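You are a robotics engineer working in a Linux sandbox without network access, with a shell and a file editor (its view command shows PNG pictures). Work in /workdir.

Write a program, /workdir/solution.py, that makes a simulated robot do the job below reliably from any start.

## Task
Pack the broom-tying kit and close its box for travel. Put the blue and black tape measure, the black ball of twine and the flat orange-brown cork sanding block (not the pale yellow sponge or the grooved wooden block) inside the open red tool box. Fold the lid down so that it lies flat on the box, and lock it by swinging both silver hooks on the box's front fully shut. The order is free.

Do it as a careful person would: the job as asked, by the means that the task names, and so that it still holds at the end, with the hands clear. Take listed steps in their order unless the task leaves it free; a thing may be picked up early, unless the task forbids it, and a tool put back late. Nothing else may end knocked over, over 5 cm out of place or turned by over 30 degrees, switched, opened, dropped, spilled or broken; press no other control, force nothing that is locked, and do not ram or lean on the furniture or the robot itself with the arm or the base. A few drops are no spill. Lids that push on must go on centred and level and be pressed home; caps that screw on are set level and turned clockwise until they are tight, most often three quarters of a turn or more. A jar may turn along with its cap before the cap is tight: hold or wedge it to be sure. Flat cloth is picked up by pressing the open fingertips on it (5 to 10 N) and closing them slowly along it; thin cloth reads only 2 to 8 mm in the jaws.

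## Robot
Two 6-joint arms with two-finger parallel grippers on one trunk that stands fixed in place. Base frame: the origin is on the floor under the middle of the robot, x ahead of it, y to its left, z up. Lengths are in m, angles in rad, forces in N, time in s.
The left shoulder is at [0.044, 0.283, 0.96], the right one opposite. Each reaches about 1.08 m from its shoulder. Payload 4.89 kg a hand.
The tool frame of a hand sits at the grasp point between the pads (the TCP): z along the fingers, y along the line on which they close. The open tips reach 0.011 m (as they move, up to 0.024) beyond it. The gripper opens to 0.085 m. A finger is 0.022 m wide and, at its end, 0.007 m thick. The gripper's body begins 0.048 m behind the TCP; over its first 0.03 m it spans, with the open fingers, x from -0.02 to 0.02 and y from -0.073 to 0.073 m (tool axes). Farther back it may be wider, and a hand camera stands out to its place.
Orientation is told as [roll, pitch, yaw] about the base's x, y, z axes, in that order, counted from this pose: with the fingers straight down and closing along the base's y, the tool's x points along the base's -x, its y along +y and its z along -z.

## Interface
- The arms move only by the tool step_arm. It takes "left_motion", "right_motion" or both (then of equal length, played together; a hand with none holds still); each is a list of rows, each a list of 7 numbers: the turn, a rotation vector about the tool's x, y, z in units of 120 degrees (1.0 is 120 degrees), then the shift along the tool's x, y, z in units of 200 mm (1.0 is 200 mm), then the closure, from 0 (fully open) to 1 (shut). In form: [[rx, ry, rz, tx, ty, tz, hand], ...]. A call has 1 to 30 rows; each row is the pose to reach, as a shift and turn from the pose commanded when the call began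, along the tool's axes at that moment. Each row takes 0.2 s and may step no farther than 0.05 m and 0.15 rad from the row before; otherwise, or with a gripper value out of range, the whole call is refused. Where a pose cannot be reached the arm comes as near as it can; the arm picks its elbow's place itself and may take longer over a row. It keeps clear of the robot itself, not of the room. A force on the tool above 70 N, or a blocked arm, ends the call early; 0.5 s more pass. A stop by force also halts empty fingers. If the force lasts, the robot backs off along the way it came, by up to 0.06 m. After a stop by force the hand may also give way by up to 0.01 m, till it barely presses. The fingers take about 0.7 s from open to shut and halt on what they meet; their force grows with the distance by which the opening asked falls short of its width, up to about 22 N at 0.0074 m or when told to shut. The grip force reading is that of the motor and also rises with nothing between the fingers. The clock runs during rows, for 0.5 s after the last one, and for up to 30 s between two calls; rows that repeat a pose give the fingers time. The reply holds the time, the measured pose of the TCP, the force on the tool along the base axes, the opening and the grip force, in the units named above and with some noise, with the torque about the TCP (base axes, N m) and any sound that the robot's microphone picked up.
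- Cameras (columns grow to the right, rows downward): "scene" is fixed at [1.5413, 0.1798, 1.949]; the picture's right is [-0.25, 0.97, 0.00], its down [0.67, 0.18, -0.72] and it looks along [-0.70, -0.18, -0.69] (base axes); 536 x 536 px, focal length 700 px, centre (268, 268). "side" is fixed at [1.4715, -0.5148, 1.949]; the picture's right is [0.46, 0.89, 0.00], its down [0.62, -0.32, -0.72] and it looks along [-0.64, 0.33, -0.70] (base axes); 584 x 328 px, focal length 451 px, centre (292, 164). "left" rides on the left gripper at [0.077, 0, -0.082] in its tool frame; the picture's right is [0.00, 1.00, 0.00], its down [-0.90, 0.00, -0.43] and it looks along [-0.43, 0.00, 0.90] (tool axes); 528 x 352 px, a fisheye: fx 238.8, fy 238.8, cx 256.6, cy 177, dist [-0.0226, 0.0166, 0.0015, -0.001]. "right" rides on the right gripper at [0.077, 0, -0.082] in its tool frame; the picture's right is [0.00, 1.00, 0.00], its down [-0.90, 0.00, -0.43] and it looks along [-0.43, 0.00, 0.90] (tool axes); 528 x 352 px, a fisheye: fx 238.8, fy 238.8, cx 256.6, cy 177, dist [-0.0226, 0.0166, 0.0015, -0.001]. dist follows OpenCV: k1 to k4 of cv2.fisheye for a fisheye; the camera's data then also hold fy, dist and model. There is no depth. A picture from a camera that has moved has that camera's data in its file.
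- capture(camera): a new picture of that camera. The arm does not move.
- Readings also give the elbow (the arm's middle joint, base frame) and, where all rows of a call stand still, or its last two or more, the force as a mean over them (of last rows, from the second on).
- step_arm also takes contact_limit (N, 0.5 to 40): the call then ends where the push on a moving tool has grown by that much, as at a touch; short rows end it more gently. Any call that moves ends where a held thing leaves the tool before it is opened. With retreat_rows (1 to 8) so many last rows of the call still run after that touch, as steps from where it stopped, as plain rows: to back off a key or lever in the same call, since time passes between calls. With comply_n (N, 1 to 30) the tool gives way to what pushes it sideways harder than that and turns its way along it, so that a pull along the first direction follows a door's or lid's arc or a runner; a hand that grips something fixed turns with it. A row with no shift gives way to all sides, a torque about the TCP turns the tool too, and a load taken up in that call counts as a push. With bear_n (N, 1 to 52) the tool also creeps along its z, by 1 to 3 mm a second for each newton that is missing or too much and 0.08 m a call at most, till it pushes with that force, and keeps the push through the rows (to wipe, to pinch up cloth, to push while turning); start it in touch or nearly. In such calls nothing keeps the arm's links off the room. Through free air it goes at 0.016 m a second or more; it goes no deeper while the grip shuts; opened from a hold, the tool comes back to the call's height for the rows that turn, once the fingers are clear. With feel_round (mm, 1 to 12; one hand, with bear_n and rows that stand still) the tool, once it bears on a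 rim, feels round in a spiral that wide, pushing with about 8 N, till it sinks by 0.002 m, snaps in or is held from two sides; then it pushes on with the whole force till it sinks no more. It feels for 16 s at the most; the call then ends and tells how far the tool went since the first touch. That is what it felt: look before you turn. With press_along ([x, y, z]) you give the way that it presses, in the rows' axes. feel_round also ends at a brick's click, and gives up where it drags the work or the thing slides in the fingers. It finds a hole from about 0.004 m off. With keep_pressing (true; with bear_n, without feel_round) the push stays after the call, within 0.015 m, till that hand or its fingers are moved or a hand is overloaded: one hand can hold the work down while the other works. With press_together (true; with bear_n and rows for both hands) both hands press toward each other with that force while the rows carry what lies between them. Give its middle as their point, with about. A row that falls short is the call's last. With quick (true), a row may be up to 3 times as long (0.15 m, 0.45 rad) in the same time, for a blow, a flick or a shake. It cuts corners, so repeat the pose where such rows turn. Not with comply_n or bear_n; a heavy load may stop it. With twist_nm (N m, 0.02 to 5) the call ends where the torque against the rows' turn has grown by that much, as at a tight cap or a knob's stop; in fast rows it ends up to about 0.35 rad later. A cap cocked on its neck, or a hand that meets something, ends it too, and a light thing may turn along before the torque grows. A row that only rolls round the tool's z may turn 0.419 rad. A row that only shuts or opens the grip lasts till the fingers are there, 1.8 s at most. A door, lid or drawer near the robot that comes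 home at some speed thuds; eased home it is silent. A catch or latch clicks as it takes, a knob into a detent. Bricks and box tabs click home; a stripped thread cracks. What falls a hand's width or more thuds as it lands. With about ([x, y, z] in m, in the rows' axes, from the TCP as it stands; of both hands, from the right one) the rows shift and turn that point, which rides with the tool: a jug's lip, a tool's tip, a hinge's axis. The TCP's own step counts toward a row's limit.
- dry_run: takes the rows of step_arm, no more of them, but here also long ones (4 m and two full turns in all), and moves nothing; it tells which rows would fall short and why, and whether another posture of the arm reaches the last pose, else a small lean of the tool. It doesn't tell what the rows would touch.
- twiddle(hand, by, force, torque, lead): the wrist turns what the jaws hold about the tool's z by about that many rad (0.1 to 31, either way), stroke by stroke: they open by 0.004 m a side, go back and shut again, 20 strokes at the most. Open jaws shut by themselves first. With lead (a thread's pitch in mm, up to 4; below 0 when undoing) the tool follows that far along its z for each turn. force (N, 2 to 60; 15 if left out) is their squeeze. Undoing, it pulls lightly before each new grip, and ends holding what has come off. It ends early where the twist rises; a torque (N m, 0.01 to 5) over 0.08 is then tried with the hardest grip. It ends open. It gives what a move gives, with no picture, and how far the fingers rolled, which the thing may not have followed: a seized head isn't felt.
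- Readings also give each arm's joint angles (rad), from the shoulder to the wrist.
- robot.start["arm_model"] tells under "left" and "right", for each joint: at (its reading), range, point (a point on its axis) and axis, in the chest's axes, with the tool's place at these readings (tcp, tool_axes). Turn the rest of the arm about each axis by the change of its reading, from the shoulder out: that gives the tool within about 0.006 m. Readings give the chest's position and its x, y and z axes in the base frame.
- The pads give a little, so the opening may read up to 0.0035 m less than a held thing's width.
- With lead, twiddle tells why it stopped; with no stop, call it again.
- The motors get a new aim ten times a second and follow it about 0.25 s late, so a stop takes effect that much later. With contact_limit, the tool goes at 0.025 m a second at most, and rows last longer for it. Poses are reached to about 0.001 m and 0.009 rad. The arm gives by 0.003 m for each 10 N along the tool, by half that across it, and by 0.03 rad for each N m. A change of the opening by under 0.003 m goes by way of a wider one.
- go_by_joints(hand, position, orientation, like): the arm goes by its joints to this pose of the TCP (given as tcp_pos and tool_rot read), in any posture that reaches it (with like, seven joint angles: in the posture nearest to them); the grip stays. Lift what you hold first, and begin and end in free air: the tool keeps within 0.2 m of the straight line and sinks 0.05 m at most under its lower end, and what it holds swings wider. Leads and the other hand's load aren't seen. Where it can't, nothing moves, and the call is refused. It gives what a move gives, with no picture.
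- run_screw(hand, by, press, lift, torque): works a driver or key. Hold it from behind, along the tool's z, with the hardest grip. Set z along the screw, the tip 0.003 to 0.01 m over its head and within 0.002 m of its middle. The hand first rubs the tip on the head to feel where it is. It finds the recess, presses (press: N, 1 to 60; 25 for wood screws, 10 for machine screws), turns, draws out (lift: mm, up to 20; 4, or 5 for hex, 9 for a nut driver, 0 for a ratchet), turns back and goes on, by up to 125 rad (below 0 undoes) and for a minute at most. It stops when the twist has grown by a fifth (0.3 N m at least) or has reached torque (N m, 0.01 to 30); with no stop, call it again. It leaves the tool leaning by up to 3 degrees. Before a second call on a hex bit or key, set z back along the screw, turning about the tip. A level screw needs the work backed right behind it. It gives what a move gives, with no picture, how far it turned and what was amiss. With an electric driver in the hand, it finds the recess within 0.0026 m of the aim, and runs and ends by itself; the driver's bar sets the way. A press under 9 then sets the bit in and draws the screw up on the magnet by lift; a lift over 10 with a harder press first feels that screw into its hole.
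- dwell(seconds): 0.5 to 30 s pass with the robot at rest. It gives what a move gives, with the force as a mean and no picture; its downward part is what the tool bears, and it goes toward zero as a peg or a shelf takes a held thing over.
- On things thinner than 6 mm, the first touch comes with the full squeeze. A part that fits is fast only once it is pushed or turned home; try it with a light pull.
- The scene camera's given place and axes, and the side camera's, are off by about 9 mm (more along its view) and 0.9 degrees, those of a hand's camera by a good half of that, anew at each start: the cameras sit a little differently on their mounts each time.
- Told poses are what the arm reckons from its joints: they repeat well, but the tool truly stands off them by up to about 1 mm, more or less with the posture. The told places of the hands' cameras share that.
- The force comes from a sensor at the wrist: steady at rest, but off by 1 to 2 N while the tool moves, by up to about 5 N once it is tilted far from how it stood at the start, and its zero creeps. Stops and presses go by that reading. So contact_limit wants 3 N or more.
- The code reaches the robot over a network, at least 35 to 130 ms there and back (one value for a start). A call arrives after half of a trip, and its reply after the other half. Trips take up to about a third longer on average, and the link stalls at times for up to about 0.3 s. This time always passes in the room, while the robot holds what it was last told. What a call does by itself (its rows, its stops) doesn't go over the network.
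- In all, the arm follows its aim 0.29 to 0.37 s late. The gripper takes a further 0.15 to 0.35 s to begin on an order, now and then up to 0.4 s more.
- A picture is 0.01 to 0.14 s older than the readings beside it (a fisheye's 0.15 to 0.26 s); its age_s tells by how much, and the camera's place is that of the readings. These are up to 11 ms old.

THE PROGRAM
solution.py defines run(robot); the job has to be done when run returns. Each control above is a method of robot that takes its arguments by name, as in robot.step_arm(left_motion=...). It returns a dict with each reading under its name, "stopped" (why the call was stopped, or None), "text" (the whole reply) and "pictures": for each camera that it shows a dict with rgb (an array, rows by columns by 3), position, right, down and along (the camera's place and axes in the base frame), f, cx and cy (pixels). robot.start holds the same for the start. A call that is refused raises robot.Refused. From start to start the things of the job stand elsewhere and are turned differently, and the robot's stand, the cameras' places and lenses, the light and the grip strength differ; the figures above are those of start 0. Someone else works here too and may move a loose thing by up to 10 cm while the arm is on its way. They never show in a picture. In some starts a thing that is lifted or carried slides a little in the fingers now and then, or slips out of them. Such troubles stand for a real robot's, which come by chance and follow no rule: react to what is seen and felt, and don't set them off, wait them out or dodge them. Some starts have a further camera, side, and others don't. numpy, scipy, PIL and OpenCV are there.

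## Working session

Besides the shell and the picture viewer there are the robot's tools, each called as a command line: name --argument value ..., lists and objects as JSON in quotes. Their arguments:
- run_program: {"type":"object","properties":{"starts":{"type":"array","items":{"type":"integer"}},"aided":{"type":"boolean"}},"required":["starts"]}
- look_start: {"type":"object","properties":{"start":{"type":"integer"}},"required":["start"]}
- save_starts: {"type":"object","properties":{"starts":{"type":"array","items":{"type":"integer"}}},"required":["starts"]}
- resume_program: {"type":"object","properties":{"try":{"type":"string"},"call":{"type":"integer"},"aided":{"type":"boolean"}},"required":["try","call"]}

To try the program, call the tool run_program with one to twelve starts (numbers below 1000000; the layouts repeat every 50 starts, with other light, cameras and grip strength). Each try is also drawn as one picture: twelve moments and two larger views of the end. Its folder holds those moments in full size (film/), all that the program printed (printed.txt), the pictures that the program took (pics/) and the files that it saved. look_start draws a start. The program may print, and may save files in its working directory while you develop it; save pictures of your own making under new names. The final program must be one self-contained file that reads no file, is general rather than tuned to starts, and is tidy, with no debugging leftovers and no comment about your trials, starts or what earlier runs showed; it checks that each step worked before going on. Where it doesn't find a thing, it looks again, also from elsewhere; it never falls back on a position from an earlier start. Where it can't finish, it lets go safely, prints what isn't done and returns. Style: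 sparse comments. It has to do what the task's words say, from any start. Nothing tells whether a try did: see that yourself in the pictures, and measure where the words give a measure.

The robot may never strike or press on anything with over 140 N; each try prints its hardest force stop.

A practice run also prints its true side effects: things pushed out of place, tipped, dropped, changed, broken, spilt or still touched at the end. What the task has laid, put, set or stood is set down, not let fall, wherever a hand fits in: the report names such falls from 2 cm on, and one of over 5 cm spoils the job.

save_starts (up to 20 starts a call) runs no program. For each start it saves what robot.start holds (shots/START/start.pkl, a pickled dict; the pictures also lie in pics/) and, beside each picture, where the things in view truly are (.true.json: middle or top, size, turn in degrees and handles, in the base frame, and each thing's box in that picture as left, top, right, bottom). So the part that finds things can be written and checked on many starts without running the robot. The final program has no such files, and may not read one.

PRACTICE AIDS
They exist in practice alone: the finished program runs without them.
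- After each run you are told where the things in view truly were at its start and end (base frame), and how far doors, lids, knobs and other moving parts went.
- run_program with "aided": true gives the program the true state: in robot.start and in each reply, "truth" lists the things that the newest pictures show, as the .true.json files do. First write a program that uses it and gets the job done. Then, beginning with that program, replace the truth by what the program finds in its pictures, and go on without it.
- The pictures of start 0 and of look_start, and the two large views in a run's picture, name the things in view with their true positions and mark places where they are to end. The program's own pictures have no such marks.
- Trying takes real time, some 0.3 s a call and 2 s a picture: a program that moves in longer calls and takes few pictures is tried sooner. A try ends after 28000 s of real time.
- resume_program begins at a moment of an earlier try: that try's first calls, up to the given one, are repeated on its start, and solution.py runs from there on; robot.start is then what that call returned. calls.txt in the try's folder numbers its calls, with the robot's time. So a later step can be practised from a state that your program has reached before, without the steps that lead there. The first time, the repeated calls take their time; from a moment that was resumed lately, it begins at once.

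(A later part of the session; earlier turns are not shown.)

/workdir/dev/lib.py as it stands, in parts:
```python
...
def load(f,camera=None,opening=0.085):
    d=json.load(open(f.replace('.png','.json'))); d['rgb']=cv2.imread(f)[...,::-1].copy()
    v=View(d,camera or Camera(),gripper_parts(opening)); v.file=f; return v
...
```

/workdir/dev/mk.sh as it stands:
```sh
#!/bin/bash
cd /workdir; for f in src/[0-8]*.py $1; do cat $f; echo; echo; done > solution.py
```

run_program --starts '[109,126,127,100,111,113,117,120,122,128,133,135]'

```text
start 109: the program ran to its end; ended at 353 s after 122 calls; force stops 0; side effects: none; picture: runs/022_start109/film.png
truly, at the start (base frame, m): tape measure middle [0.483, 0.023, 0.893], turned -150.0 degrees; tool box middle [0.652, 0.2, 0.922], turned -90.0 degrees; ball of twine middle [0.527, -0.383, 0.895], turned -50.0 degrees; sanding block middle [0.491, -0.241, 0.875], turned -9.0 degrees; tool box lid middle [0.814, 0.2, 1.07], turned to 105.0 degrees (shut 0.0, open 105.0); left tool box latch middle [0.542, 0.292, 0.955], turned to 60.0 degrees (shut 0.0, open 60.0); right tool box latch middle [0.542, 0.052, 0.955], turned to 60.0 degrees (shut 0.0, open 60.0); drill chuck middle [0.728, -0.231, 1.058], turned to 0.0 degrees (shut 0.0, open 360.0)
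truly, at the end (base frame, m): tape measure middle [0.65, 0.323, 0.897], turned -90.0 degrees; tool box middle [0.652, 0.2, 0.922], turned -90.0 degrees; ball of twine middle [0.65, 0.08, 0.899], turned -5.0 degrees; sanding block middle [0.65, 0.202, 0.879], turned -90.0 degrees; tool box lid middle [0.649, 0.2, 1.017], turned to -0.0 degrees (shut 0.0, open 105.0); left tool box latch middle [0.542, 0.315, 0.974], turned to 0.0 degrees (shut 0.0, open 60.0); right tool box latch middle [0.542, 0.075, 0.974], turned to 0.0 degrees (shut 0.0, open 60.0)
truly, parts that move: tool box lid turns from 0 (shut) to 105 (open) degrees: 105 at the start, -0 to 105 on the way, -0 at the end; left tool box latch turns from 0 (shut) to 60 (open) degrees: 60 at the start, -0 to 60 on the way, 0 at the end; right tool box latch turns from 0 (shut) to 60 (open) degrees: 60 at the start, -0 to 60 on the way, 0 at the end; drill chuck turns from 0 (shut) to 360 (open) degrees: 0 at the start, 0 to 0 on the way, 0 at the end; drill direction switch slides from -5 (shut) to 5 (open) mm: 5 at the start, 5 to 5 on the way, 5 at the end; drill trigger slides from 0 (shut) to 8 (open) mm: -0 at the start, -0 to -0 on the way, -0 at the end; drill battery release latch turns from 0 (shut) to 14 (open) degrees: -0 at the start, -0 to -0 on the way, -0 at the end; broom head bristles turns from 0 (shut) to 28 (open) degrees: 0.1 at the start, 0.1 to 0.1 on the way, 0.1 at the end
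Done: packed, closed and locked.

start 126: the program ran to its end; ended at 482 s after 169 calls; force stops 0; side effects: none; picture: runs/022_start126/film.png
truly, at the start (base frame, m): tape measure middle [0.714, -0.236, 0.893], turned 158.0 degrees; tool box middle [0.652, 0.15, 0.922], turned -90.0 degrees; ball of twine middle [0.492, -0.265, 0.895], turned 171.0 degrees; sanding block middle [0.445, -0.122, 0.875], turned -22.0 degrees; tool box lid middle [0.814, 0.15, 1.07], turned to 105.0 degrees (shut 0.0, open 105.0); left tool box latch middle [0.542, 0.242, 0.955], turned to 60.0 degrees (shut 0.0, open 60.0); right tool box latch middle [0.542, 0.002, 0.955], turned to 60.0 degrees (shut 0.0, open 60.0); drill chuck middle [0.727, -0.281, 1.058], turned to 0.0 degrees (shut 0.0, open 360.0); drill trigger middle [0.717, -0.357, 1.015], slid to -0.0 (shut 0.0, open 0.008); drill direction switch middle [0.709, -0.379, 1.024], slid to 0.005 (shut -0.005, open 0.005); cordless drill middle [0.714, -0.38, 0.998], turned 82.0 degrees
truly, at the end (base frame, m): tape measure middle [0.65, 0.25, 0.897], turned -90.0 degrees; tool box middle [0.652, 0.15, 0.922], turned -90.0 degrees; ball of twine middle [0.651, 0.009, 0.899], turned 22.0 degrees; sanding block middle [0.651, 0.129, 0.879], turned -89.0 degrees; tool box lid middle [0.649, 0.15, 1.017], turned to -0.0 degrees (shut 0.0, open 105.0); left tool box latch middle [0.542, 0.265, 0.974], turned to 0.0 degrees (shut 0.0, open 60.0); right tool box latch middle [0.542, 0.025, 0.974], turned to 0.0 degrees (shut 0.0, open 60.0); drill direction switch middle [0.709, -0.379, 1.024], slid to 0.005 (shut -0.005, open 0.005); cordless drill middle [0.714, -0.38, 0.998], turned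 82.0 degrees
truly, parts that move: tool box lid turns from 0 (shut) to 105 (open) degrees: 105 at the start, -0 to 105 on the way, -0 at the end; left tool box latch turns from 0 (shut) to 60 (open) degrees: 60 at the start, -0 to 60 on the way, 0 at the end; right tool box latch turns from 0 (shut) to 60 (open) degrees: 60 at the start, -0 to 60 on the way, 0 at the end; drill chuck turns from 0 (shut) to 360 (open) degrees: 0 at the start, 0 to 0 on the way, 0 at the end; drill trigger slides from 0 (shut) to 8 (open) mm: -0 at the start, -0 to -0 on the way, -0 at the end; drill direction switch slides from -5 (shut) to 5 (open) mm: 5 at the start, 5 to 5 on the way, 5 at the end; drill battery release latch turns from 0 (shut) to 14 (open) degrees: -0 at the start, -0 to -0 on the way, -0 at the end; broom head bristles turns from 0 (shut) to 28 (open) degrees: 0.1 at the start, 0.1 to 0.1 on the way, 0.1 at the end
Setback: the tape measure slipped out of the fingers
Done: packed, closed and locked.

start 127: the program ran to its end; ended at 503 s after 166 calls; force stops 0; side effects: none; picture: runs/022_start127/film.png
truly, at the start (base frame, m): tape measure middle [0.722, -0.361, 0.893], turned 125.0 degrees; tool box middle [0.759, 0.16, 0.922], turned -92.0 degrees; ball of twine middle [0.578, -0.493, 0.895], turned 19.0 degrees; sanding block middle [0.674, -0.222, 0.875], turned -83.0 degrees; tool box lid middle [0.921, 0.154, 1.07], turned to 105.0 degrees (shut 0.0, open 105.0); left tool box latch middle [0.653, 0.256, 0.955], turned to 60.0 degrees (shut 0.0, open 60.0); right tool box latch middle [0.644, 0.016, 0.955], turned to 60.0 degrees (shut 0.0, open 60.0)
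truly, at the end (base frame, m): tape measure middle [0.763, 0.283, 0.897], turned -93.0 degrees; tool box middle [0.759, 0.16, 0.922], turned -92.0 degrees; ball of twine middle [0.753, 0.019, 0.899], turned -102.0 degrees; sanding block middle [0.757, 0.141, 0.879], turned 88.0 degrees; tool box lid middle [0.757, 0.16, 1.017], turned to -0.0 degrees (shut 0.0, open 105.0); left tool box latch middle [0.654, 0.279, 0.974], turned to 0.0 degrees (shut 0.0, open 60.0); right tool box latch middle [0.645, 0.039, 0.974], turned to 0.0 degrees (shut 0.0, open 60.0)
truly, parts that move: tool box lid turns from 0 (shut) to 105 (open) degrees: 105 at the start, -0 to 105 on the way, -0 at the end; left tool box latch turns from 0 (shut) to 60 (open) degrees: 60 at the start, -0 to 60 on the way, 0 at the end; right tool box latch turns from 0 (shut) to 60 (open) degrees: 60 at the start, -0 to 60 on the way, 0 at the end; drill chuck turns from 0 (shut) to 360 (open) degrees: 0 at the start, 0 to 0 on the way, 0 at the end; drill trigger slides from 0 (shut) to 8 (open) mm: -0 at the start, -0 to -0 on the way, -0 at the end; drill direction switch slides from -5 (shut) to 5 (open) mm: 5 at the start, 5 to 5 on the way, 5 at the end; drill battery release latch turns from 0 (shut) to 14 (open) degrees: -0 at the start, -0 to -0 on the way, -0 at the end; broom head bristles turns from 0 (shut) to 28 (open) degrees: 0.1 at the start, 0.1 to 0.1 on the way, 0.1 at the end
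Setback: the ball of twine is not where it was
Done: packed, closed and locked.

start 100: the program ran to its end; ended at 371 s after 122 calls; force stops 0; side effects: none; picture: runs/022_start100/film.png
truly, at the start (base frame, m): tape measure middle [0.7, -0.219, 0.893], turned -70.0 degrees; tool box middle [0.752, 0.15, 0.922], turned -90.0 degrees; ball of twine middle [0.611, -0.476, 0.895], turned 174.0 degrees; sanding block middle [0.811, -0.193, 0.875], turned -99.0 degrees; tool box lid middle [0.914, 0.15, 1.07], turned to 105.0 degrees (shut 0.0, open 105.0); left tool box latch middle [0.642, 0.242, 0.955], turned to 60.0 degrees (shut 0.0, open 60.0); right tool box latch middle [0.642, 0.002, 0.955], turned to 60.0 degrees (shut 0.0, open 60.0)
truly, at the end (base frame, m): tape measure middle [0.734, 0.109, 0.897], turned 91.0 degrees; tool box middle [0.752, 0.15, 0.922], turned -90.0 degrees; ball of twine middle [0.749, 0.007, 0.899], turned -141.0 degrees; sanding block middle [0.747, 0.23, 0.879], turned 61.0 degrees; tool box lid middle [0.749, 0.15, 1.017], turned to -0.0 degrees (shut 0.0, open 105.0); left tool box latch middle [0.642, 0.265, 0.974], turned to 0.0 degrees (shut 0.0, open 60.0); right tool box latch middle [0.642, 0.025, 0.974], turned to 0.0 degrees (shut 0.0, open 60.0)
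truly, parts that move: tool box lid turns from 0 (shut) to 105 (open) degrees: 105 at the start, -0 to 105 on the way, -0 at the end; left tool box latch turns from 0 (shut) to 60 (open) degrees: 60 at the start, -0 to 60 on the way, 0 at the end; right tool box latch turns from 0 (shut) to 60 (open) degrees: 60 at the start, -0 to 60 on the way, 0 at the end; drill chuck turns from 0 (shut) to 360 (open) degrees: 0 at the start, 0 to 0 on the way, 0 at the end; drill direction switch slides from -5 (shut) to 5 (open) mm: 5 at the start, 5 to 5 on the way, 5 at the end; drill trigger slides from 0 (shut) to 8 (open) mm: -0 at the start, -0 to -0 on the way, -0 at the end; drill battery release latch turns from 0 (shut) to 14 (open) degrees: -0 at the start, -0 to -0 on the way, -0 at the end; broom head bristles turns from 0 (shut) to 28 (open) degrees: 0.1 at the start, 0.1 to 0.1 on the way, 0.1 at the end
Done: packed, closed and locked.

start 111: the program ran to its end; ended at 357 s after 123 calls; force stops 0; side effects: none; picture: runs/022_start111/film.png
truly, at the start (base frame, m): tape measure middle [0.617, -0.178, 0.893], turned 136.0 degrees; tool box middle [0.652, 0.15, 0.922], turned -90.0 degrees; ball of twine middle [0.517, -0.51, 0.895], turned -98.0 degrees; sanding block middle [0.516, -0.29, 0.875], turned 169.0 degrees; tool box lid middle [0.814, 0.15, 1.07], turned to 105.0 degrees (shut 0.0, open 105.0); left tool box latch middle [0.542, 0.242, 0.955], turned to 60.0 degrees (shut 0.0, open 60.0); right tool box latch middle [0.542, 0.002, 0.955], turned to 60.0 degrees (shut 0.0, open 60.0)
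truly, at the end (base frame, m): tape measure middle [0.651, 0.254, 0.897], turned -91.0 degrees; tool box middle [0.652, 0.15, 0.922], turned -90.0 degrees; ball of twine middle [0.65, 0.011, 0.899], turned -39.0 degrees; sanding block middle [0.65, 0.131, 0.879], turned 90.0 degrees; tool box lid middle [0.649, 0.15, 1.017], turned to -0.0 degrees (shut 0.0, open 105.0); left tool box latch middle [0.542, 0.265, 0.974], turned to 0.0 degrees (shut 0.0, open 60.0); right tool box latch middle [0.542, 0.025, 0.974], turned to 0.0 degrees (shut 0.0, open 60.0); drill direction switch middle [0.709, -0.379, 1.024], slid to 0.005 (shut -0.005, open 0.005); cordless drill middle [0.714, -0.379, 0.998], turned 82.0 degrees
truly, parts that move: tool box lid turns from 0 (shut) to 105 (open) degrees: 105 at the start, -0 to 105 on the way, -0 at the end; left tool box latch turns from 0 (shut) to 60 (open) degrees: 60 at the start, -0 to 60 on the way, 0 at the end; right tool box latch turns from 0 (shut) to 60 (open) degrees: 60 at the start, -0 to 60 on the way, 0 at the end; drill direction switch slides from -5 (shut) to 5 (open) mm: 5 at the start, 5 to 5 on the way, 5 at the end; drill trigger slides from 0 (shut) to 8 (open) mm: -0 at the start, -0 to -0 on the way, -0 at the end; drill chuck turns from 0 (shut) to 360 (open) degrees: 0 at the start, 0 to 0 on the way, 0 at the end; drill battery release latch turns from 0 (shut) to 14 (open) degrees: -0 at the start, -0 to -0 on the way, -0 at the end; broom head bristles turns from 0 (shut) to 28 (open) degrees: 0.1 at the start, 0.1 to 0.1 on the way, 0.1 at the end
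Done: packed, closed and locked.

start 113: the program ran to its end; ended at 356 s after 122 calls; force stops 0; side effects: none; picture: runs/022_start113/film.png
truly, at the start (base frame, m): tape measure middle [0.507, -0.053, 0.893], turned 32.0 degrees; tool box middle [0.702, 0.15, 0.922], turned -90.0 degrees; ball of twine middle [0.54, -0.457, 0.895], turned -101.0 degrees; sanding block middle [0.633, -0.36, 0.875], turned 170.0 degrees; tool box lid middle [0.864, 0.15, 1.07], turned to 105.0 degrees (shut 0.0, open 105.0); left tool box latch middle [0.592, 0.242, 0.955], turned to 60.0 degrees (shut 0.0, open 60.0); right tool box latch middle [0.592, 0.002, 0.955], turned to 60.0 degrees (shut 0.0, open 60.0)
truly, at the end (base frame, m): tape measure middle [0.701, 0.271, 0.897], turned 89.0 degrees; tool box middle [0.702, 0.15, 0.922], turned -90.0 degrees; ball of twine middle [0.701, 0.033, 0.899], turned -56.0 degrees; sanding block middle [0.701, 0.152, 0.879], turned 90.0 degrees; tool box lid middle [0.699, 0.15, 1.017], turned to -0.0 degrees (shut 0.0, open 105.0); left tool box latch middle [0.592, 0.265, 0.974], turned to 0.0 degrees (shut 0.0, open 60.0); right tool box latch middle [0.592, 0.025, 0.974], turned to 0.0 degrees (shut 0.0, open 60.0)
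truly, parts that move: tool box lid turns from 0 (shut) to 105 (open) degrees: 105 at the start, -0 to 105 on the way, -0 at the end; left tool box latch turns from 0 (shut) to 60 (open) degrees: 60 at the start, -0 to 60 on the way, 0 at the end; right tool box latch turns from 0 (shut) to 60 (open) degrees: 60 at the start, -0 to 60 on the way, 0 at the end; drill direction switch slides from -5 (shut) to 5 (open) mm: 5 at the start, 5 to 5 on the way, 5 at the end; drill trigger slides from 0 (shut) to 8 (open) mm: -0 at the start, -0 to -0 on the way, -0 at the end; drill chuck turns from 0 (shut) to 360 (open) degrees: 0 at the start, 0 to 0 on the way, 0 at the end; drill battery release latch turns from 0 (shut) to 14 (open) degrees: -0 at the start, -0 to -0 on the way, -0 at the end; broom head bristles turns from 0 (shut) to 28 (open) degrees: 0.1 at the start, 0.1 to 0.1 on the way, 0.1 at the end
Done: packed, closed and locked.

start 117: the program ran to its end; ended at 345 s after 118 calls; force stops 0; side effects: none; picture: runs/022_start117/film.png
truly, at the start (base frame, m): tape measure middle [0.493, -0.008, 0.893], turned 128.0 degrees; tool box middle [0.702, 0.15, 0.922], turned -90.0 degrees; ball of twine middle [0.574, -0.438, 0.895], turned 17.0 degrees; sanding block middle [0.539, -0.239, 0.875], turned 113.0 degrees; tool box lid middle [0.864, 0.15, 1.07], turned to 105.0 degrees (shut 0.0, open 105.0); left tool box latch middle [0.592, 0.242, 0.955], turned to 60.0 degrees (shut 0.0, open 60.0); right tool box latch middle [0.592, 0.002, 0.955], turned to 60.0 degrees (shut 0.0, open 60.0)
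truly, at the end (base frame, m): tape measure middle [0.702, 0.11, 0.897], turned 90.0 degrees; tool box middle [0.702, 0.15, 0.922], turned -90.0 degrees; ball of twine middle [0.702, 0.008, 0.899], turned 63.0 degrees; sanding block middle [0.702, 0.231, 0.879], turned 90.0 degrees; tool box lid middle [0.699, 0.15, 1.017], turned to -0.0 degrees (shut 0.0, open 105.0); left tool box latch middle [0.592, 0.265, 0.974], turned to 0.0 degrees (shut 0.0, open 60.0); right tool box latch middle [0.592, 0.025, 0.974], turned to 0.0 degrees (shut 0.0, open 60.0)
truly, parts that move: tool box lid turns from 0 (shut) to 105 (open) degrees: 105 at the start, -0 to 105 on the way, -0 at the end; left tool box latch turns from 0 (shut) to 60 (open) degrees: 60 at the start, 0 to 60 on the way, 0 at the end; right tool box latch turns from 0 (shut) to 60 (open) degrees: 60 at the start, -0 to 60 on the way, 0 at the end; drill direction switch slides from -5 (shut) to 5 (open) mm: 5 at the start, 5 to 5 on the way, 5 at the end; drill trigger slides from 0 (shut) to 8 (open) mm: -0 at the start, -0 to -0 on the way, -0 at the end; drill chuck turns from 0 (shut) to 360 (open) degrees: 0 at the start, 0 to 0 on the way, 0 at the end; drill battery release latch turns from 0 (shut) to 14 (open) degrees: -0 at the start, -0 to -0 on the way, -0 at the end; broom head bristles turns from 0 (shut) to 28 (open) degrees: 0.1 at the start, 0.1 to 0.1 on the way, 0.1 at the end
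Done: packed, closed and locked.

start 120: the program ran to its end; ended at 754 s after 256 calls; force stops 0; side effects: none; picture: runs/022_start120/film.png
truly, at the start (base frame, m): tape measure middle [0.522, -0.237, 0.893], turned 70.0 degrees; tool box middle [0.752, 0.15, 0.922], turned -90.0 degrees; ball of twine middle [0.579, -0.445, 0.895], turned -83.0 degrees; sanding block middle [0.564, -0.008, 0.875], turned -169.0 degrees; tool box lid middle [0.914, 0.15, 1.07], turned to 105.0 degrees (shut 0.0, open 105.0); left tool box latch middle [0.642, 0.242, 0.955], turned to 60.0 degrees (shut 0.0, open 60.0); right tool box latch middle [0.642, 0.002, 0.955], turned to 60.0 degrees (shut 0.0, open 60.0)
truly, at the end (base frame, m): tape measure middle [0.749, 0.114, 0.897], turned -90.0 degrees; tool box middle [0.752, 0.15, 0.922], turned -90.0 degrees; ball of twine middle [0.749, 0.012, 0.899], turned -28.0 degrees; sanding block middle [0.749, 0.253, 0.879], turned -90.0 degrees; tool box lid middle [0.749, 0.15, 1.017], turned to -0.0 degrees (shut 0.0, open 105.0); left tool box latch middle [0.642, 0.265, 0.974], turned to 0.0 degrees (shut 0.0, open 60.0); right tool box latch middle [0.642, 0.025, 0.974], turned to 0.0 degrees (shut 0.0, open 60.0)
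truly, parts that move: tool box lid turns from 0 (shut) to 105 (open) degrees: 105 at the start, -0 to 105 on the way, -0 at the end; left tool box latch turns from 0 (shut) to 60 (open) degrees: 60 at the start, -0 to 60 on the way, 0 at the end; right tool box latch turns from 0 (shut) to 60 (open) degrees: 60 at the start, -0 to 60 on the way, 0 at the end; drill direction switch slides from -5 (shut) to 5 (open) mm: 5 at the start, 5 to 5 on the way, 5 at the end; drill trigger slides from 0 (shut) to 8 (open) mm: -0 at the start, -0 to -0 on the way, -0 at the end; drill chuck turns from 0 (shut) to 360 (open) degrees: 0 at the start, 0 to 0 on the way, 0 at the end; drill battery release latch turns from 0 (shut) to 14 (open) degrees: -0 at the start, -0 to -0 on the way, -0 at the end; broom head bristles turns from 0 (shut) to 28 (open) degrees: 0.1 at the start, 0.1 to 0.1 on the way, 0.1 at the end
Setback: the ball of twine is not where it was
Setback: the ball of twine slipped out of the fingers
Setback: the ball of twine slipped out of the fingers
Done: packed, closed and locked.

start 122: the program ran to its end; ended at 391 s after 129 calls; force stops 0; side effects: none; picture: runs/022_start122/film.png
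truly, at the start (base frame, m): tape measure middle [0.49, -0.332, 0.893], turned -49.0 degrees; tool box middle [0.698, 0.213, 0.922], turned -91.0 degrees; ball of twine middle [0.577, -0.488, 0.895], turned 148.0 degrees; sanding block middle [0.49, 0.048, 0.875], turned -50.0 degrees; tool box lid middle [0.86, 0.209, 1.07], turned to 105.0 degrees (shut 0.0, open 105.0); left tool box latch middle [0.591, 0.307, 0.955], turned to 60.0 degrees (shut 0.0, open 60.0); right tool box latch middle [0.585, 0.067, 0.955], turned to 60.0 degrees (shut 0.0, open 60.0); drill chuck middle [0.727, -0.281, 1.058], turned to 0.0 degrees (shut 0.0, open 360.0)
truly, at the end (base frame, m): tape measure middle [0.696, 0.172, 0.897], turned 88.0 degrees; tool box middle [0.698, 0.213, 0.922], turned -91.0 degrees; ball of twine middle [0.694, 0.074, 0.899], turned -154.0 degrees; sanding block middle [0.698, 0.315, 0.879], turned 89.0 degrees; tool box lid middle [0.695, 0.213, 1.017], turned to -0.0 degrees (shut 0.0, open 105.0); left tool box latch middle [0.591, 0.331, 0.974], turned to 0.0 degrees (shut 0.0, open 60.0); right tool box latch middle [0.585, 0.091, 0.974], turned to 0.0 degrees (shut 0.0, open 60.0); drill direction switch middle [0.709, -0.379, 1.024], slid to 0.005 (shut -0.005, open 0.005); cordless drill middle [0.714, -0.38, 0.998], turned 82.0 degrees
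truly, parts that move: tool box lid turns from 0 (shut) to 105 (open) degrees: 105 at the start, -0 to 105 on the way, -0 at the end; left tool box latch turns from 0 (shut) to 60 (open) degrees: 60 at the start, 0 to 60 on the way, 0 at the end; right tool box latch turns from 0 (shut) to 60 (open) degrees: 60 at the start, -0 to 60 on the way, 0 at the end; drill chuck turns from 0 (shut) to 360 (open) degrees: 0 at the start, 0 to 0 on the way, 0 at the end; drill direction switch slides from -5 (shut) to 5 (open) mm: 5 at the start, 5 to 5 on the way, 5 at the end; drill trigger slides from 0 (shut) to 8 (open) mm: -0 at the start, -0 to -0 on the way, -0 at the end; drill battery release latch turns from 0 (shut) to 14 (open) degrees: -0 at the start, -0 to -0 on the way, -0 at the end; broom head bristles turns from 0 (shut) to 28 (open) degrees: 0.1 at the start, 0.1 to 0.1 on the way, 0.1 at the end
Done: packed, closed and locked.

start 128: the program ran to its end; ended at 382 s after 125 calls; force stops 0; side effects: none; picture: runs/022_start128/film.png
truly, at the start (base frame, m): tape measure middle [0.652, -0.244, 0.893], turned 83.0 degrees; tool box middle [0.702, 0.2, 0.922], turned -90.0 degrees; ball of twine middle [0.495, -0.279, 0.895], turned 69.0 degrees; sanding block middle [0.58, -0.067, 0.875], turned -150.0 degrees; tool box lid middle [0.864, 0.2, 1.07], turned to 105.0 degrees (shut 0.0, open 105.0); left tool box latch middle [0.592, 0.292, 0.955], turned to 60.0 degrees (shut 0.0, open 60.0); right tool box latch middle [0.592, 0.052, 0.955], turned to 60.0 degrees (shut 0.0, open 60.0)
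truly, at the end (base frame, m): tape measure middle [0.7, 0.321, 0.897], turned -89.0 degrees; tool box middle [0.702, 0.2, 0.922], turned -90.0 degrees; ball of twine middle [0.7, 0.08, 0.899], turned -81.0 degrees; sanding block middle [0.701, 0.202, 0.879], turned -90.0 degrees; tool box lid middle [0.699, 0.2, 1.017], turned to -0.0 degrees (shut 0.0, open 105.0); left tool box latch middle [0.592, 0.315, 0.974], turned to 0.0 degrees (shut 0.0, open 60.0); right tool box latch middle [0.592, 0.075, 0.974], turned to 0.0 degrees (shut 0.0, open 60.0)
truly, parts that move: tool box lid turns from 0 (shut) to 105 (open) degrees: 105 at the start, -0 to 105 on the way, -0 at the end; left tool box latch turns from 0 (shut) to 60 (open) degrees: 60 at the start, -0 to 60 on the way, 0 at the end; right tool box latch turns from 0 (shut) to 60 (open) degrees: 60 at the start, -0 to 60 on the way, 0 at the end; drill direction switch slides from -5 (shut) to 5 (open) mm: 5 at the start, 5 to 5 on the way, 5 at the end; drill trigger slides from 0 (shut) to 8 (open) mm: -0 at the start, -0 to -0 on the way, -0 at the end; drill chuck turns from 0 (shut) to 360 (open) degrees: 0 at the start, 0 to 0 on the way, 0 at the end; drill battery release latch turns from 0 (shut) to 14 (open) degrees: -0 at the start, -0 to -0 on the way, -0 at the end; broom head bristles turns from 0 (shut) to 28 (open) degrees: 0.1 at the start, 0.1 to 0.1 on the way, 0.1 at the end
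Done: packed, closed and locked.

start 133: the program ran to its end; ended at 538 s after 182 calls; force stops 0; side effects: none; picture: runs/022_start133/film.png
truly, at the start (base frame, m): tape measure middle [0.479, -0.187, 0.893], turned -23.0 degrees; tool box middle [0.652, 0.15, 0.922], turned -90.0 degrees; ball of twine middle [0.607, -0.519, 0.895], turned -4.0 degrees; sanding block middle [0.473, 0.037, 0.875], turned -40.0 degrees; tool box lid middle [0.814, 0.15, 1.07], turned to 105.0 degrees (shut 0.0, open 105.0); left tool box latch middle [0.542, 0.242, 0.955], turned to 60.0 degrees (shut 0.0, open 60.0); right tool box latch middle [0.542, 0.002, 0.955], turned to 60.0 degrees (shut 0.0, open 60.0)
truly, at the end (base frame, m): tape measure middle [0.65, 0.068, 0.897], turned 90.0 degrees; tool box middle [0.652, 0.15, 0.922], turned -90.0 degrees; ball of twine middle [0.603, 0.15, 0.899], turned -4.0 degrees; sanding block middle [0.651, 0.251, 0.879], turned 90.0 degrees; tool box lid middle [0.649, 0.15, 1.017], turned to -0.0 degrees (shut 0.0, open 105.0); left tool box latch middle [0.543, 0.266, 0.974], turned to 0.0 degrees (shut 0.0, open 60.0); right tool box latch middle [0.542, 0.026, 0.974], turned to 0.0 degrees (shut 0.0, open 60.0); drill direction switch middle [0.709, -0.379, 1.024], slid to 0.005 (shut -0.005, open 0.005); cordless drill middle [0.714, -0.379, 0.998], turned 82.0 degrees
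truly, parts that move: tool box lid turns from 0 (shut) to 105 (open) degrees: 105 at the start, -0 to 105 on the way, -0 at the end; left tool box latch turns from 0 (shut) to 60 (open) degrees: 60 at the start, 0 to 60 on the way, 0 at the end; right tool box latch turns from 0 (shut) to 60 (open) degrees: 60 at the start, -0 to 60 on the way, 0 at the end; drill direction switch slides from -5 (shut) to 5 (open) mm: 5 at the start, 5 to 5 on the way, 5 at the end; drill trigger slides from 0 (shut) to 8 (open) mm: -0 at the start, -0 to -0 on the way, -0 at the end; drill chuck turns from 0 (shut) to 360 (open) degrees: 0 at the start, 0 to 0 on the way, 0 at the end; drill battery release latch turns from 0 (shut) to 14 (open) degrees: -0 at the start, -0 to -0 on the way, -0 at the end; broom head bristles turns from 0 (shut) to 28 (open) degrees: 0.1 at the start, 0.1 to 0.1 on the way, 0.1 at the end
Setback: something is in the way in the box
Done: packed, closed and locked.

start 135: the program ran to its end; ended at 372 s after 124 calls; force stops 0; side effects: none; picture: runs/022_start135/film.png
truly, at the start (base frame, m): tape measure middle [0.701, -0.105, 0.893], turned -172.0 degrees; tool box middle [0.652, 0.15, 0.922], turned -90.0 degrees; ball of twine middle [0.594, -0.217, 0.895], turned 3.0 degrees; sanding block middle [0.452, -0.088, 0.875], turned 28.0 degrees; tool box lid middle [0.814, 0.15, 1.07], turned to 105.0 degrees (shut 0.0, open 105.0); left tool box latch middle [0.542, 0.242, 0.955], turned to 60.0 degrees (shut 0.0, open 60.0); right tool box latch middle [0.542, 0.002, 0.955], turned to 60.0 degrees (shut 0.0, open 60.0)
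truly, at the end (base frame, m): tape measure middle [0.682, 0.249, 0.897], turned 88.0 degrees; tool box middle [0.652, 0.15, 0.922], turned -90.0 degrees; ball of twine middle [0.651, 0.01, 0.899], turned 33.0 degrees; sanding block middle [0.652, 0.13, 0.879], turned -90.0 degrees; tool box lid middle [0.649, 0.15, 1.017], turned to -0.0 degrees (shut 0.0, open 105.0); left tool box latch middle [0.542, 0.265, 0.974], turned to 0.0 degrees (shut 0.0, open 60.0); right tool box latch middle [0.542, 0.025, 0.974], turned to 0.0 degrees (shut 0.0, open 60.0); drill direction switch middle [0.709, -0.379, 1.024], slid to 0.005 (shut -0.005, open 0.005); cordless drill middle [0.714, -0.38, 0.998], turned 82.0 degrees
truly, parts that move: tool box lid turns from 0 (shut) to 105 (open) degrees: 105 at the start, -0 to 105 on the way, -0 at the end; left tool box latch turns from 0 (shut) to 60 (open) degrees: 60 at the start, -0 to 60 on the way, 0 at the end; right tool box latch turns from 0 (shut) to 60 (open) degrees: 60 at the start, -0 to 60 on the way, 0 at the end; drill direction switch slides from -5 (shut) to 5 (open) mm: 5 at the start, 5 to 5 on the way, 5 at the end; drill trigger slides from 0 (shut) to 8 (open) mm: -0 at the start, -0 to -0 on the way, -0 at the end; drill chuck turns from 0 (shut) to 360 (open) degrees: 0 at the start, 0 to 0 on the way, 0 at the end; drill battery release latch turns from 0 (shut) to 14 (open) degrees: -0 at the start, -0 to -0 on the way, -0 at the end; broom head bristles turns from 0 (shut) to 28 (open) degrees: 0.1 at the start, 0.1 to 0.1 on the way, 0.1 at the end
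Done: packed, closed and locked.
```

```bash
cd /workdir; cmp solution.py runs/022_start133/solution.py && echo same; cut -c1-210 runs/022_start133/calls.txt | sed -n 30,150p
```

```text
same
30 96.4 s step_arm
31 97.3 s step_arm
32 97.3 s capture
33 99.5 s step_arm
34 105.0 s step_arm
35 107.2 s step_arm
36 107.2 s capture
37 112.8 s step_arm
38 114.3 s step_arm
39 118.7 s step_arm
40 120.6 s step_arm
41 123.5 s step_arm
42 123.6 s capture
43 126.0 s step_arm
44 131.6 s step_arm
45 135.9 s step_arm
46 136.0 s capture
47 141.7 s step_arm
48 141.8 s capture
49 143.9 s step_arm
50 149.5 s step_arm
51 151.8 s step_arm
52 151.8 s capture
53 157.0 s step_arm
54 158.5 s step_arm
55 160.8 s step_arm
56 166.4 s step_arm
57 169.6 s step_arm
58 172.8 s step_arm
59 174.7 s step_arm
60 176.2 s step_arm
61 181.8 s step_arm
62 183.3 s step_arm
63 188.8 s step_arm
64 190.3 s step_arm
65 190.4 s capture
66 193.1 s step_arm
67 193.3 s capture
68 197.9 s step_arm
69 197.9 s capture
70 202.1 s step_arm
71 202.2 s capture
72 204.7 s step_arm
73 204.8 s capture
74 207.6 s step_arm
75 209.7 s step_arm
76 215.2 s step_arm
77 217.3 s step_arm
78 217.4 s capture
79 220.3 s step_arm
80 220.4 s capture
81 226.0 s step_arm
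82 227.1 s step_arm
83 227.2 s capture
84 232.3 s step_arm
85 232.4 s capture
86 235.1 s step_arm
87 235.2 s capture
88 246.7 s step_arm
89 252.2 s step_arm
90 252.3 s capture
91 256.6 s step_arm
92 256.7 s capture
93 262.2 s step_arm
94 264.0 s step_arm
95 264.0 s capture
96 280.6 s step_arm
97 282.9 s step_arm
98 284.8 s step_arm
99 290.4 s step_arm
100 291.9 s step_arm
101 292.0 s capture
102 298.0 s step_arm
103 298.0 s capture
104 300.2 s step_arm
105 305.7 s step_arm
106 311.0 s step_arm
107 311.1 s capture
108 316.7 s step_arm
109 318.2 s step_arm
110 321.8 s step_arm
111 323.8 s step_arm
112 326.9 s step_arm
113 326.9 s capture
114 336.6 s step_arm
115 342.2 s step_arm
116 345.1 s step_arm
117 345.2 s capture
118 355.3 s step_arm
119 356.2 s step_arm
120 356.3 s capture
121 358.4 s step_arm
122 363.9 s step_arm
123 369.5 s step_arm
124 373.2 s step_arm
125 373.2 s capture
126 378.8 s step_arm
127 380.1 s step_arm
128 382.9 s step_arm
129 384.5 s step_arm
130 386.4 s step_arm
131 389.5 s step_arm
132 389.6 s capture
133 395.1 s step_arm
134 399.2 s step_arm
135 404.8 s step_arm
136 404.8 s capture
137 409.0 s step_arm
138 409.1 s capture
139 414.7 s step_arm
140 416.2 s step_arm
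141 416.3 s capture
142 419.3 s step_arm
143 424.9 s step_arm
144 426.0 s step_arm
145 429.3 s step_arm
146 433.2 s step_arm
147 437.0 s step_arm
148 439.3 s step_arm
149 443.2 s step_arm
150 444.9 s step_arm
```

View /workdir/runs/022_start133/film.png

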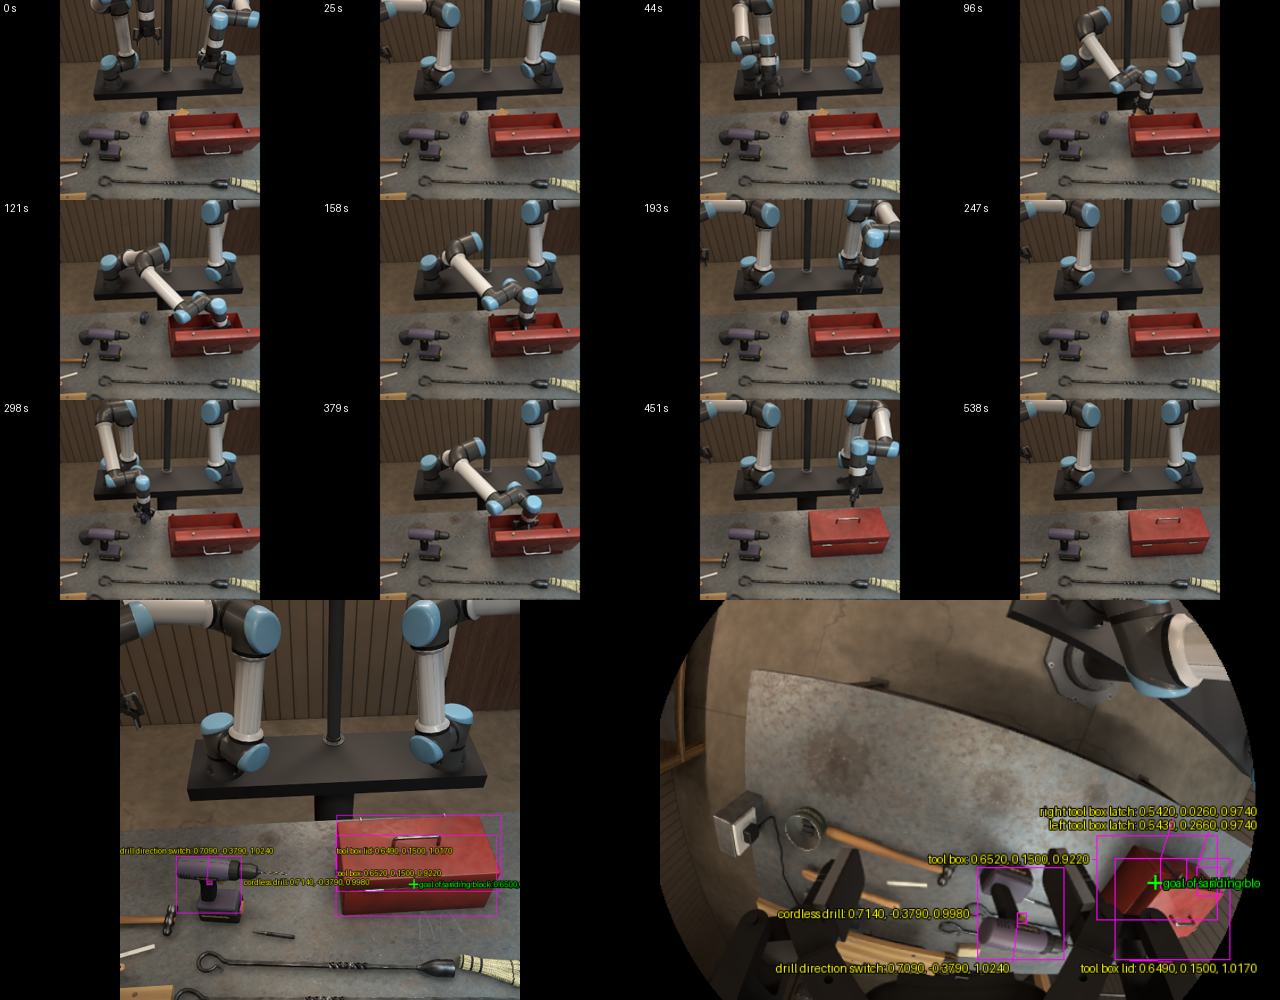

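```bash
cd /workdir; ls runs/022_start133/pics | grep png | tr '\n' ' '; python - <<'E'
import glob,json,numpy as np
from PIL import Image, ImageDraw
fs=[f for f in sorted(glob.glob('runs/022_start133/pics/*.png')) if 40<=int(f.split('/')[-1][:3])<=67 or 116<=int(f.split('/')[-1][:3])<=137]
ims=[]
for f in fs[:12]:
    im=Image.open(f).convert('RGB'); c=json.load(open(f[:-3]+'json'))
    ImageDraw.Draw(im).text((5,5),f.split('/')[-1]+' '+str(np.round(c['position'],3)),fill=(0,255,0)); ims.append(np.array(im))
while len(ims)%3: ims.append(ims[0]*0)
Image.fromarray(np.vstack([np.hstack(ims[i:i+3]) for i in range(0,len(ims),3)])).save('view/s133.png')
E
```

```text
000_left.png 000_right.png 000_scene.png 000_side.png 006_left.png 008_left.png 011_left.png 013_left.png 016_left.png 021_right.png 024_right.png 028_right.png 031_right.png 033_right.png 039_right.png 043_right.png 048_right.png 056_right.png 061_right.png 064_right.png 069_right.png 085_left.png 088_left.png 090_left.png 092_left.png 095_left.png 101_right.png 103_right.png 106_right.png 109_right.png 111_right.png 115_left.png 117_left.png 121_left.png 128_right.png 131_right.png 135_right.png 142_right.png 147_right.png 151_right.png 156_right.png 164_right.png 169_left.png 171_left.png 174_left.png 188_left.png 190_left.png 193_left.png 207_right.png 216_right.png 
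```

View /workdir/view/s133.png

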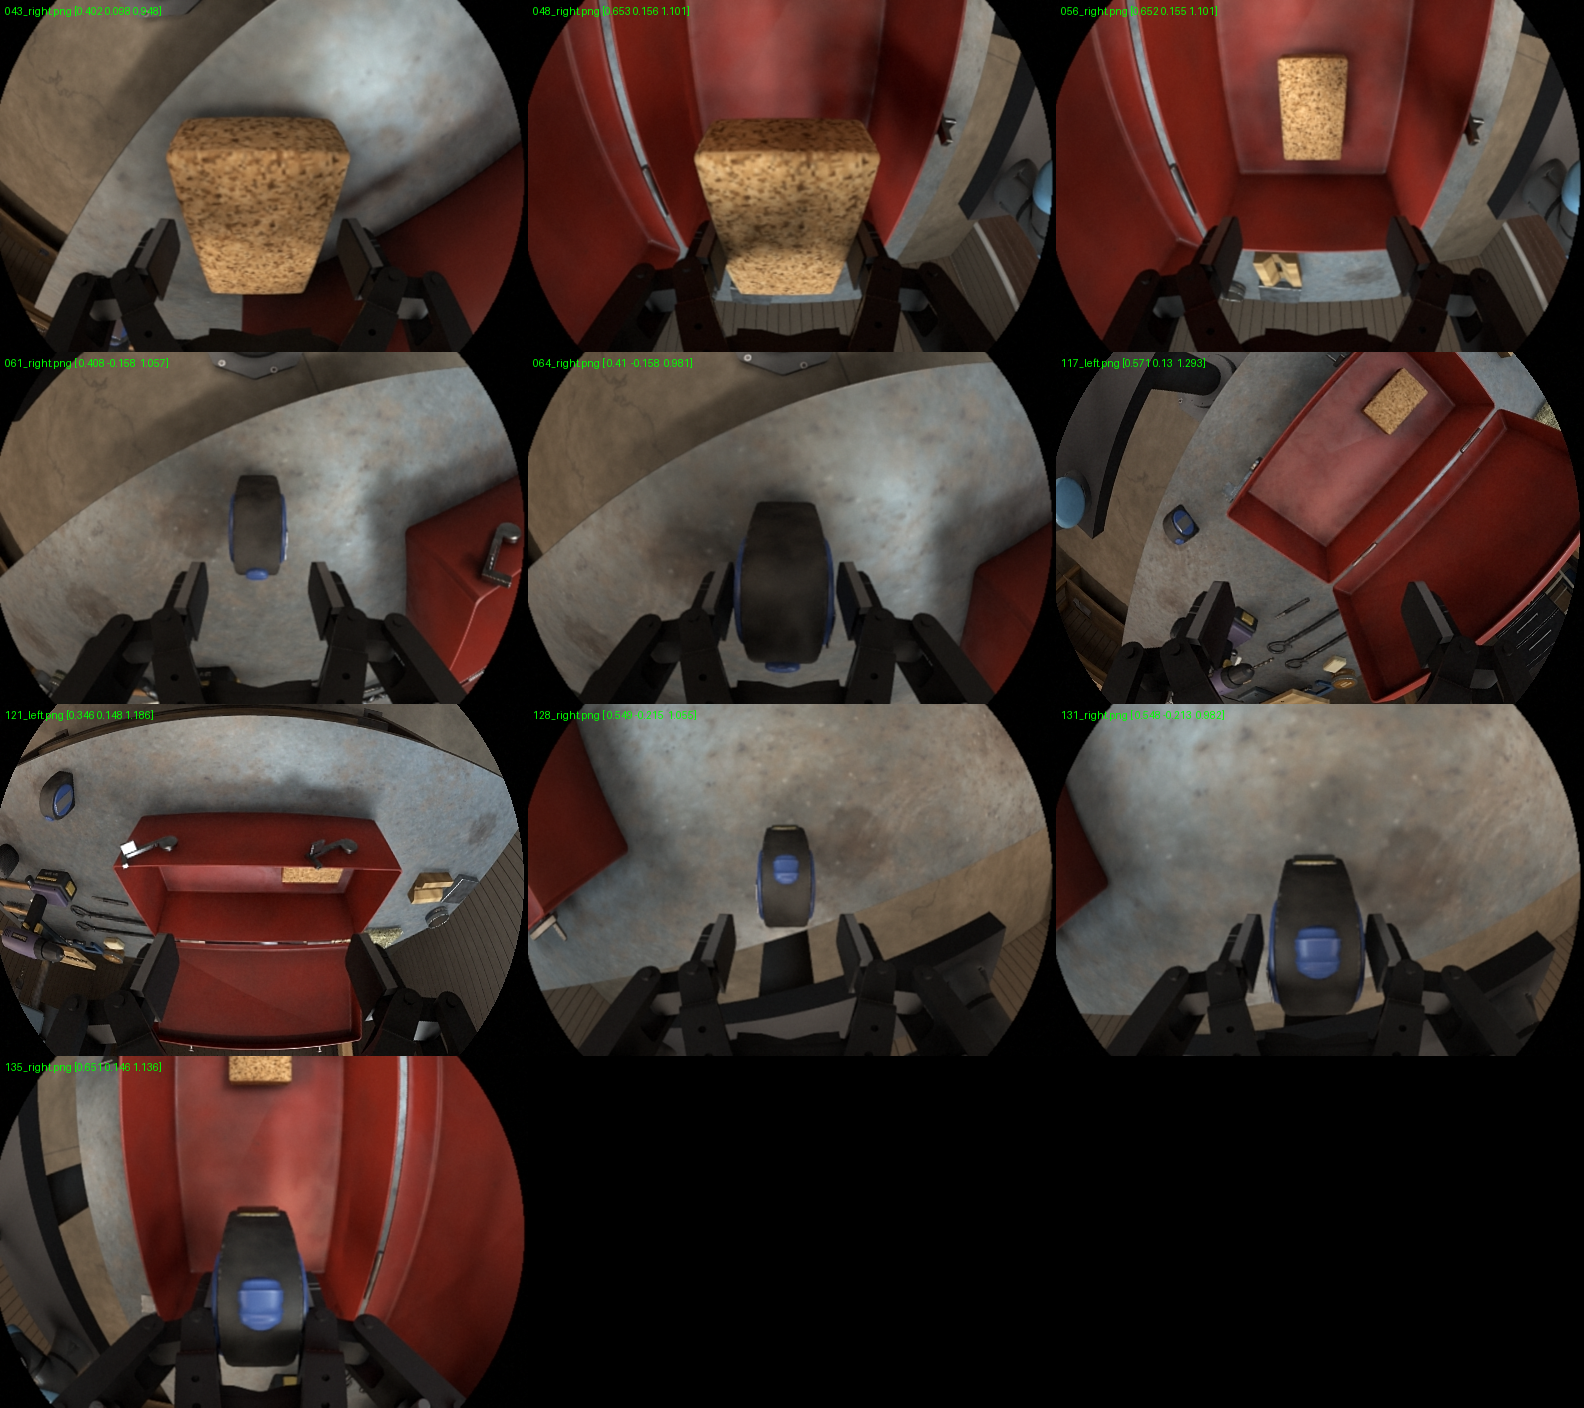

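View /workdir/runs/022_start133/pics/069_right.png

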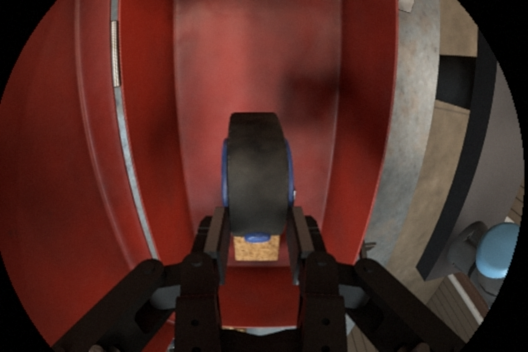

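```bash
cd /workdir; cp solution.py dev/solution_022.py; dev/mk.sh; grep -c NOTE solution.py
```

```text
17
```

run_program --starts '[133]'

```text
start 133: the program ran to its end; ended at 362 s after 123 calls; force stops 0; side effects: none; picture: runs/023_start133/film.png
truly, at the start (base frame, m): tape measure middle [0.479, -0.187, 0.893], turned -23.0 degrees; tool box middle [0.652, 0.15, 0.922], turned -90.0 degrees; ball of twine middle [0.607, -0.519, 0.895], turned -4.0 degrees; sanding block middle [0.473, 0.037, 0.875], turned -40.0 degrees; tool box lid middle [0.814, 0.15, 1.07], turned to 105.0 degrees (shut 0.0, open 105.0); left tool box latch middle [0.542, 0.242, 0.955], turned to 60.0 degrees (shut 0.0, open 60.0); right tool box latch middle [0.542, 0.002, 0.955], turned to 60.0 degrees (shut 0.0, open 60.0)
truly, at the end (base frame, m): tape measure middle [0.65, 0.129, 0.897], turned 90.0 degrees; tool box middle [0.652, 0.15, 0.922], turned -90.0 degrees; ball of twine middle [0.652, 0.031, 0.899], turned -123.0 degrees; sanding block middle [0.65, 0.249, 0.879], turned 90.0 degrees; tool box lid middle [0.649, 0.15, 1.017], turned to -0.0 degrees (shut 0.0, open 105.0); left tool box latch middle [0.542, 0.265, 0.974], turned to 0.0 degrees (shut 0.0, open 60.0); right tool box latch middle [0.542, 0.025, 0.974], turned to 0.0 degrees (shut 0.0, open 60.0); drill direction switch middle [0.709, -0.379, 1.024], slid to 0.005 (shut -0.005, open 0.005); cordless drill middle [0.714, -0.379, 0.998], turned 82.0 degrees
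truly, parts that move: tool box lid turns from 0 (shut) to 105 (open) degrees: 105 at the start, -0 to 105 on the way, -0 at the end; left tool box latch turns from 0 (shut) to 60 (open) degrees: 60 at the start, -0 to 60 on the way, 0 at the end; right tool box latch turns from 0 (shut) to 60 (open) degrees: 60 at the start, -0 to 60 on the way, 0 at the end; drill direction switch slides from -5 (shut) to 5 (open) mm: 5 at the start, 5 to 5 on the way, 5 at the end; drill trigger slides from 0 (shut) to 8 (open) mm: -0 at the start, -0 to -0 on the way, -0 at the end; drill chuck turns from 0 (shut) to 360 (open) degrees: 0 at the start, 0 to 0 on the way, 0 at the end; drill battery release latch turns from 0 (shut) to 14 (open) degrees: -0 at the start, -0 to -0 on the way, -0 at the end; broom head bristles turns from 0 (shut) to 28 (open) degrees: 0.1 at the start, 0.1 to 0.1 on the way, 0.1 at the end
Done: packed, closed and locked.
```

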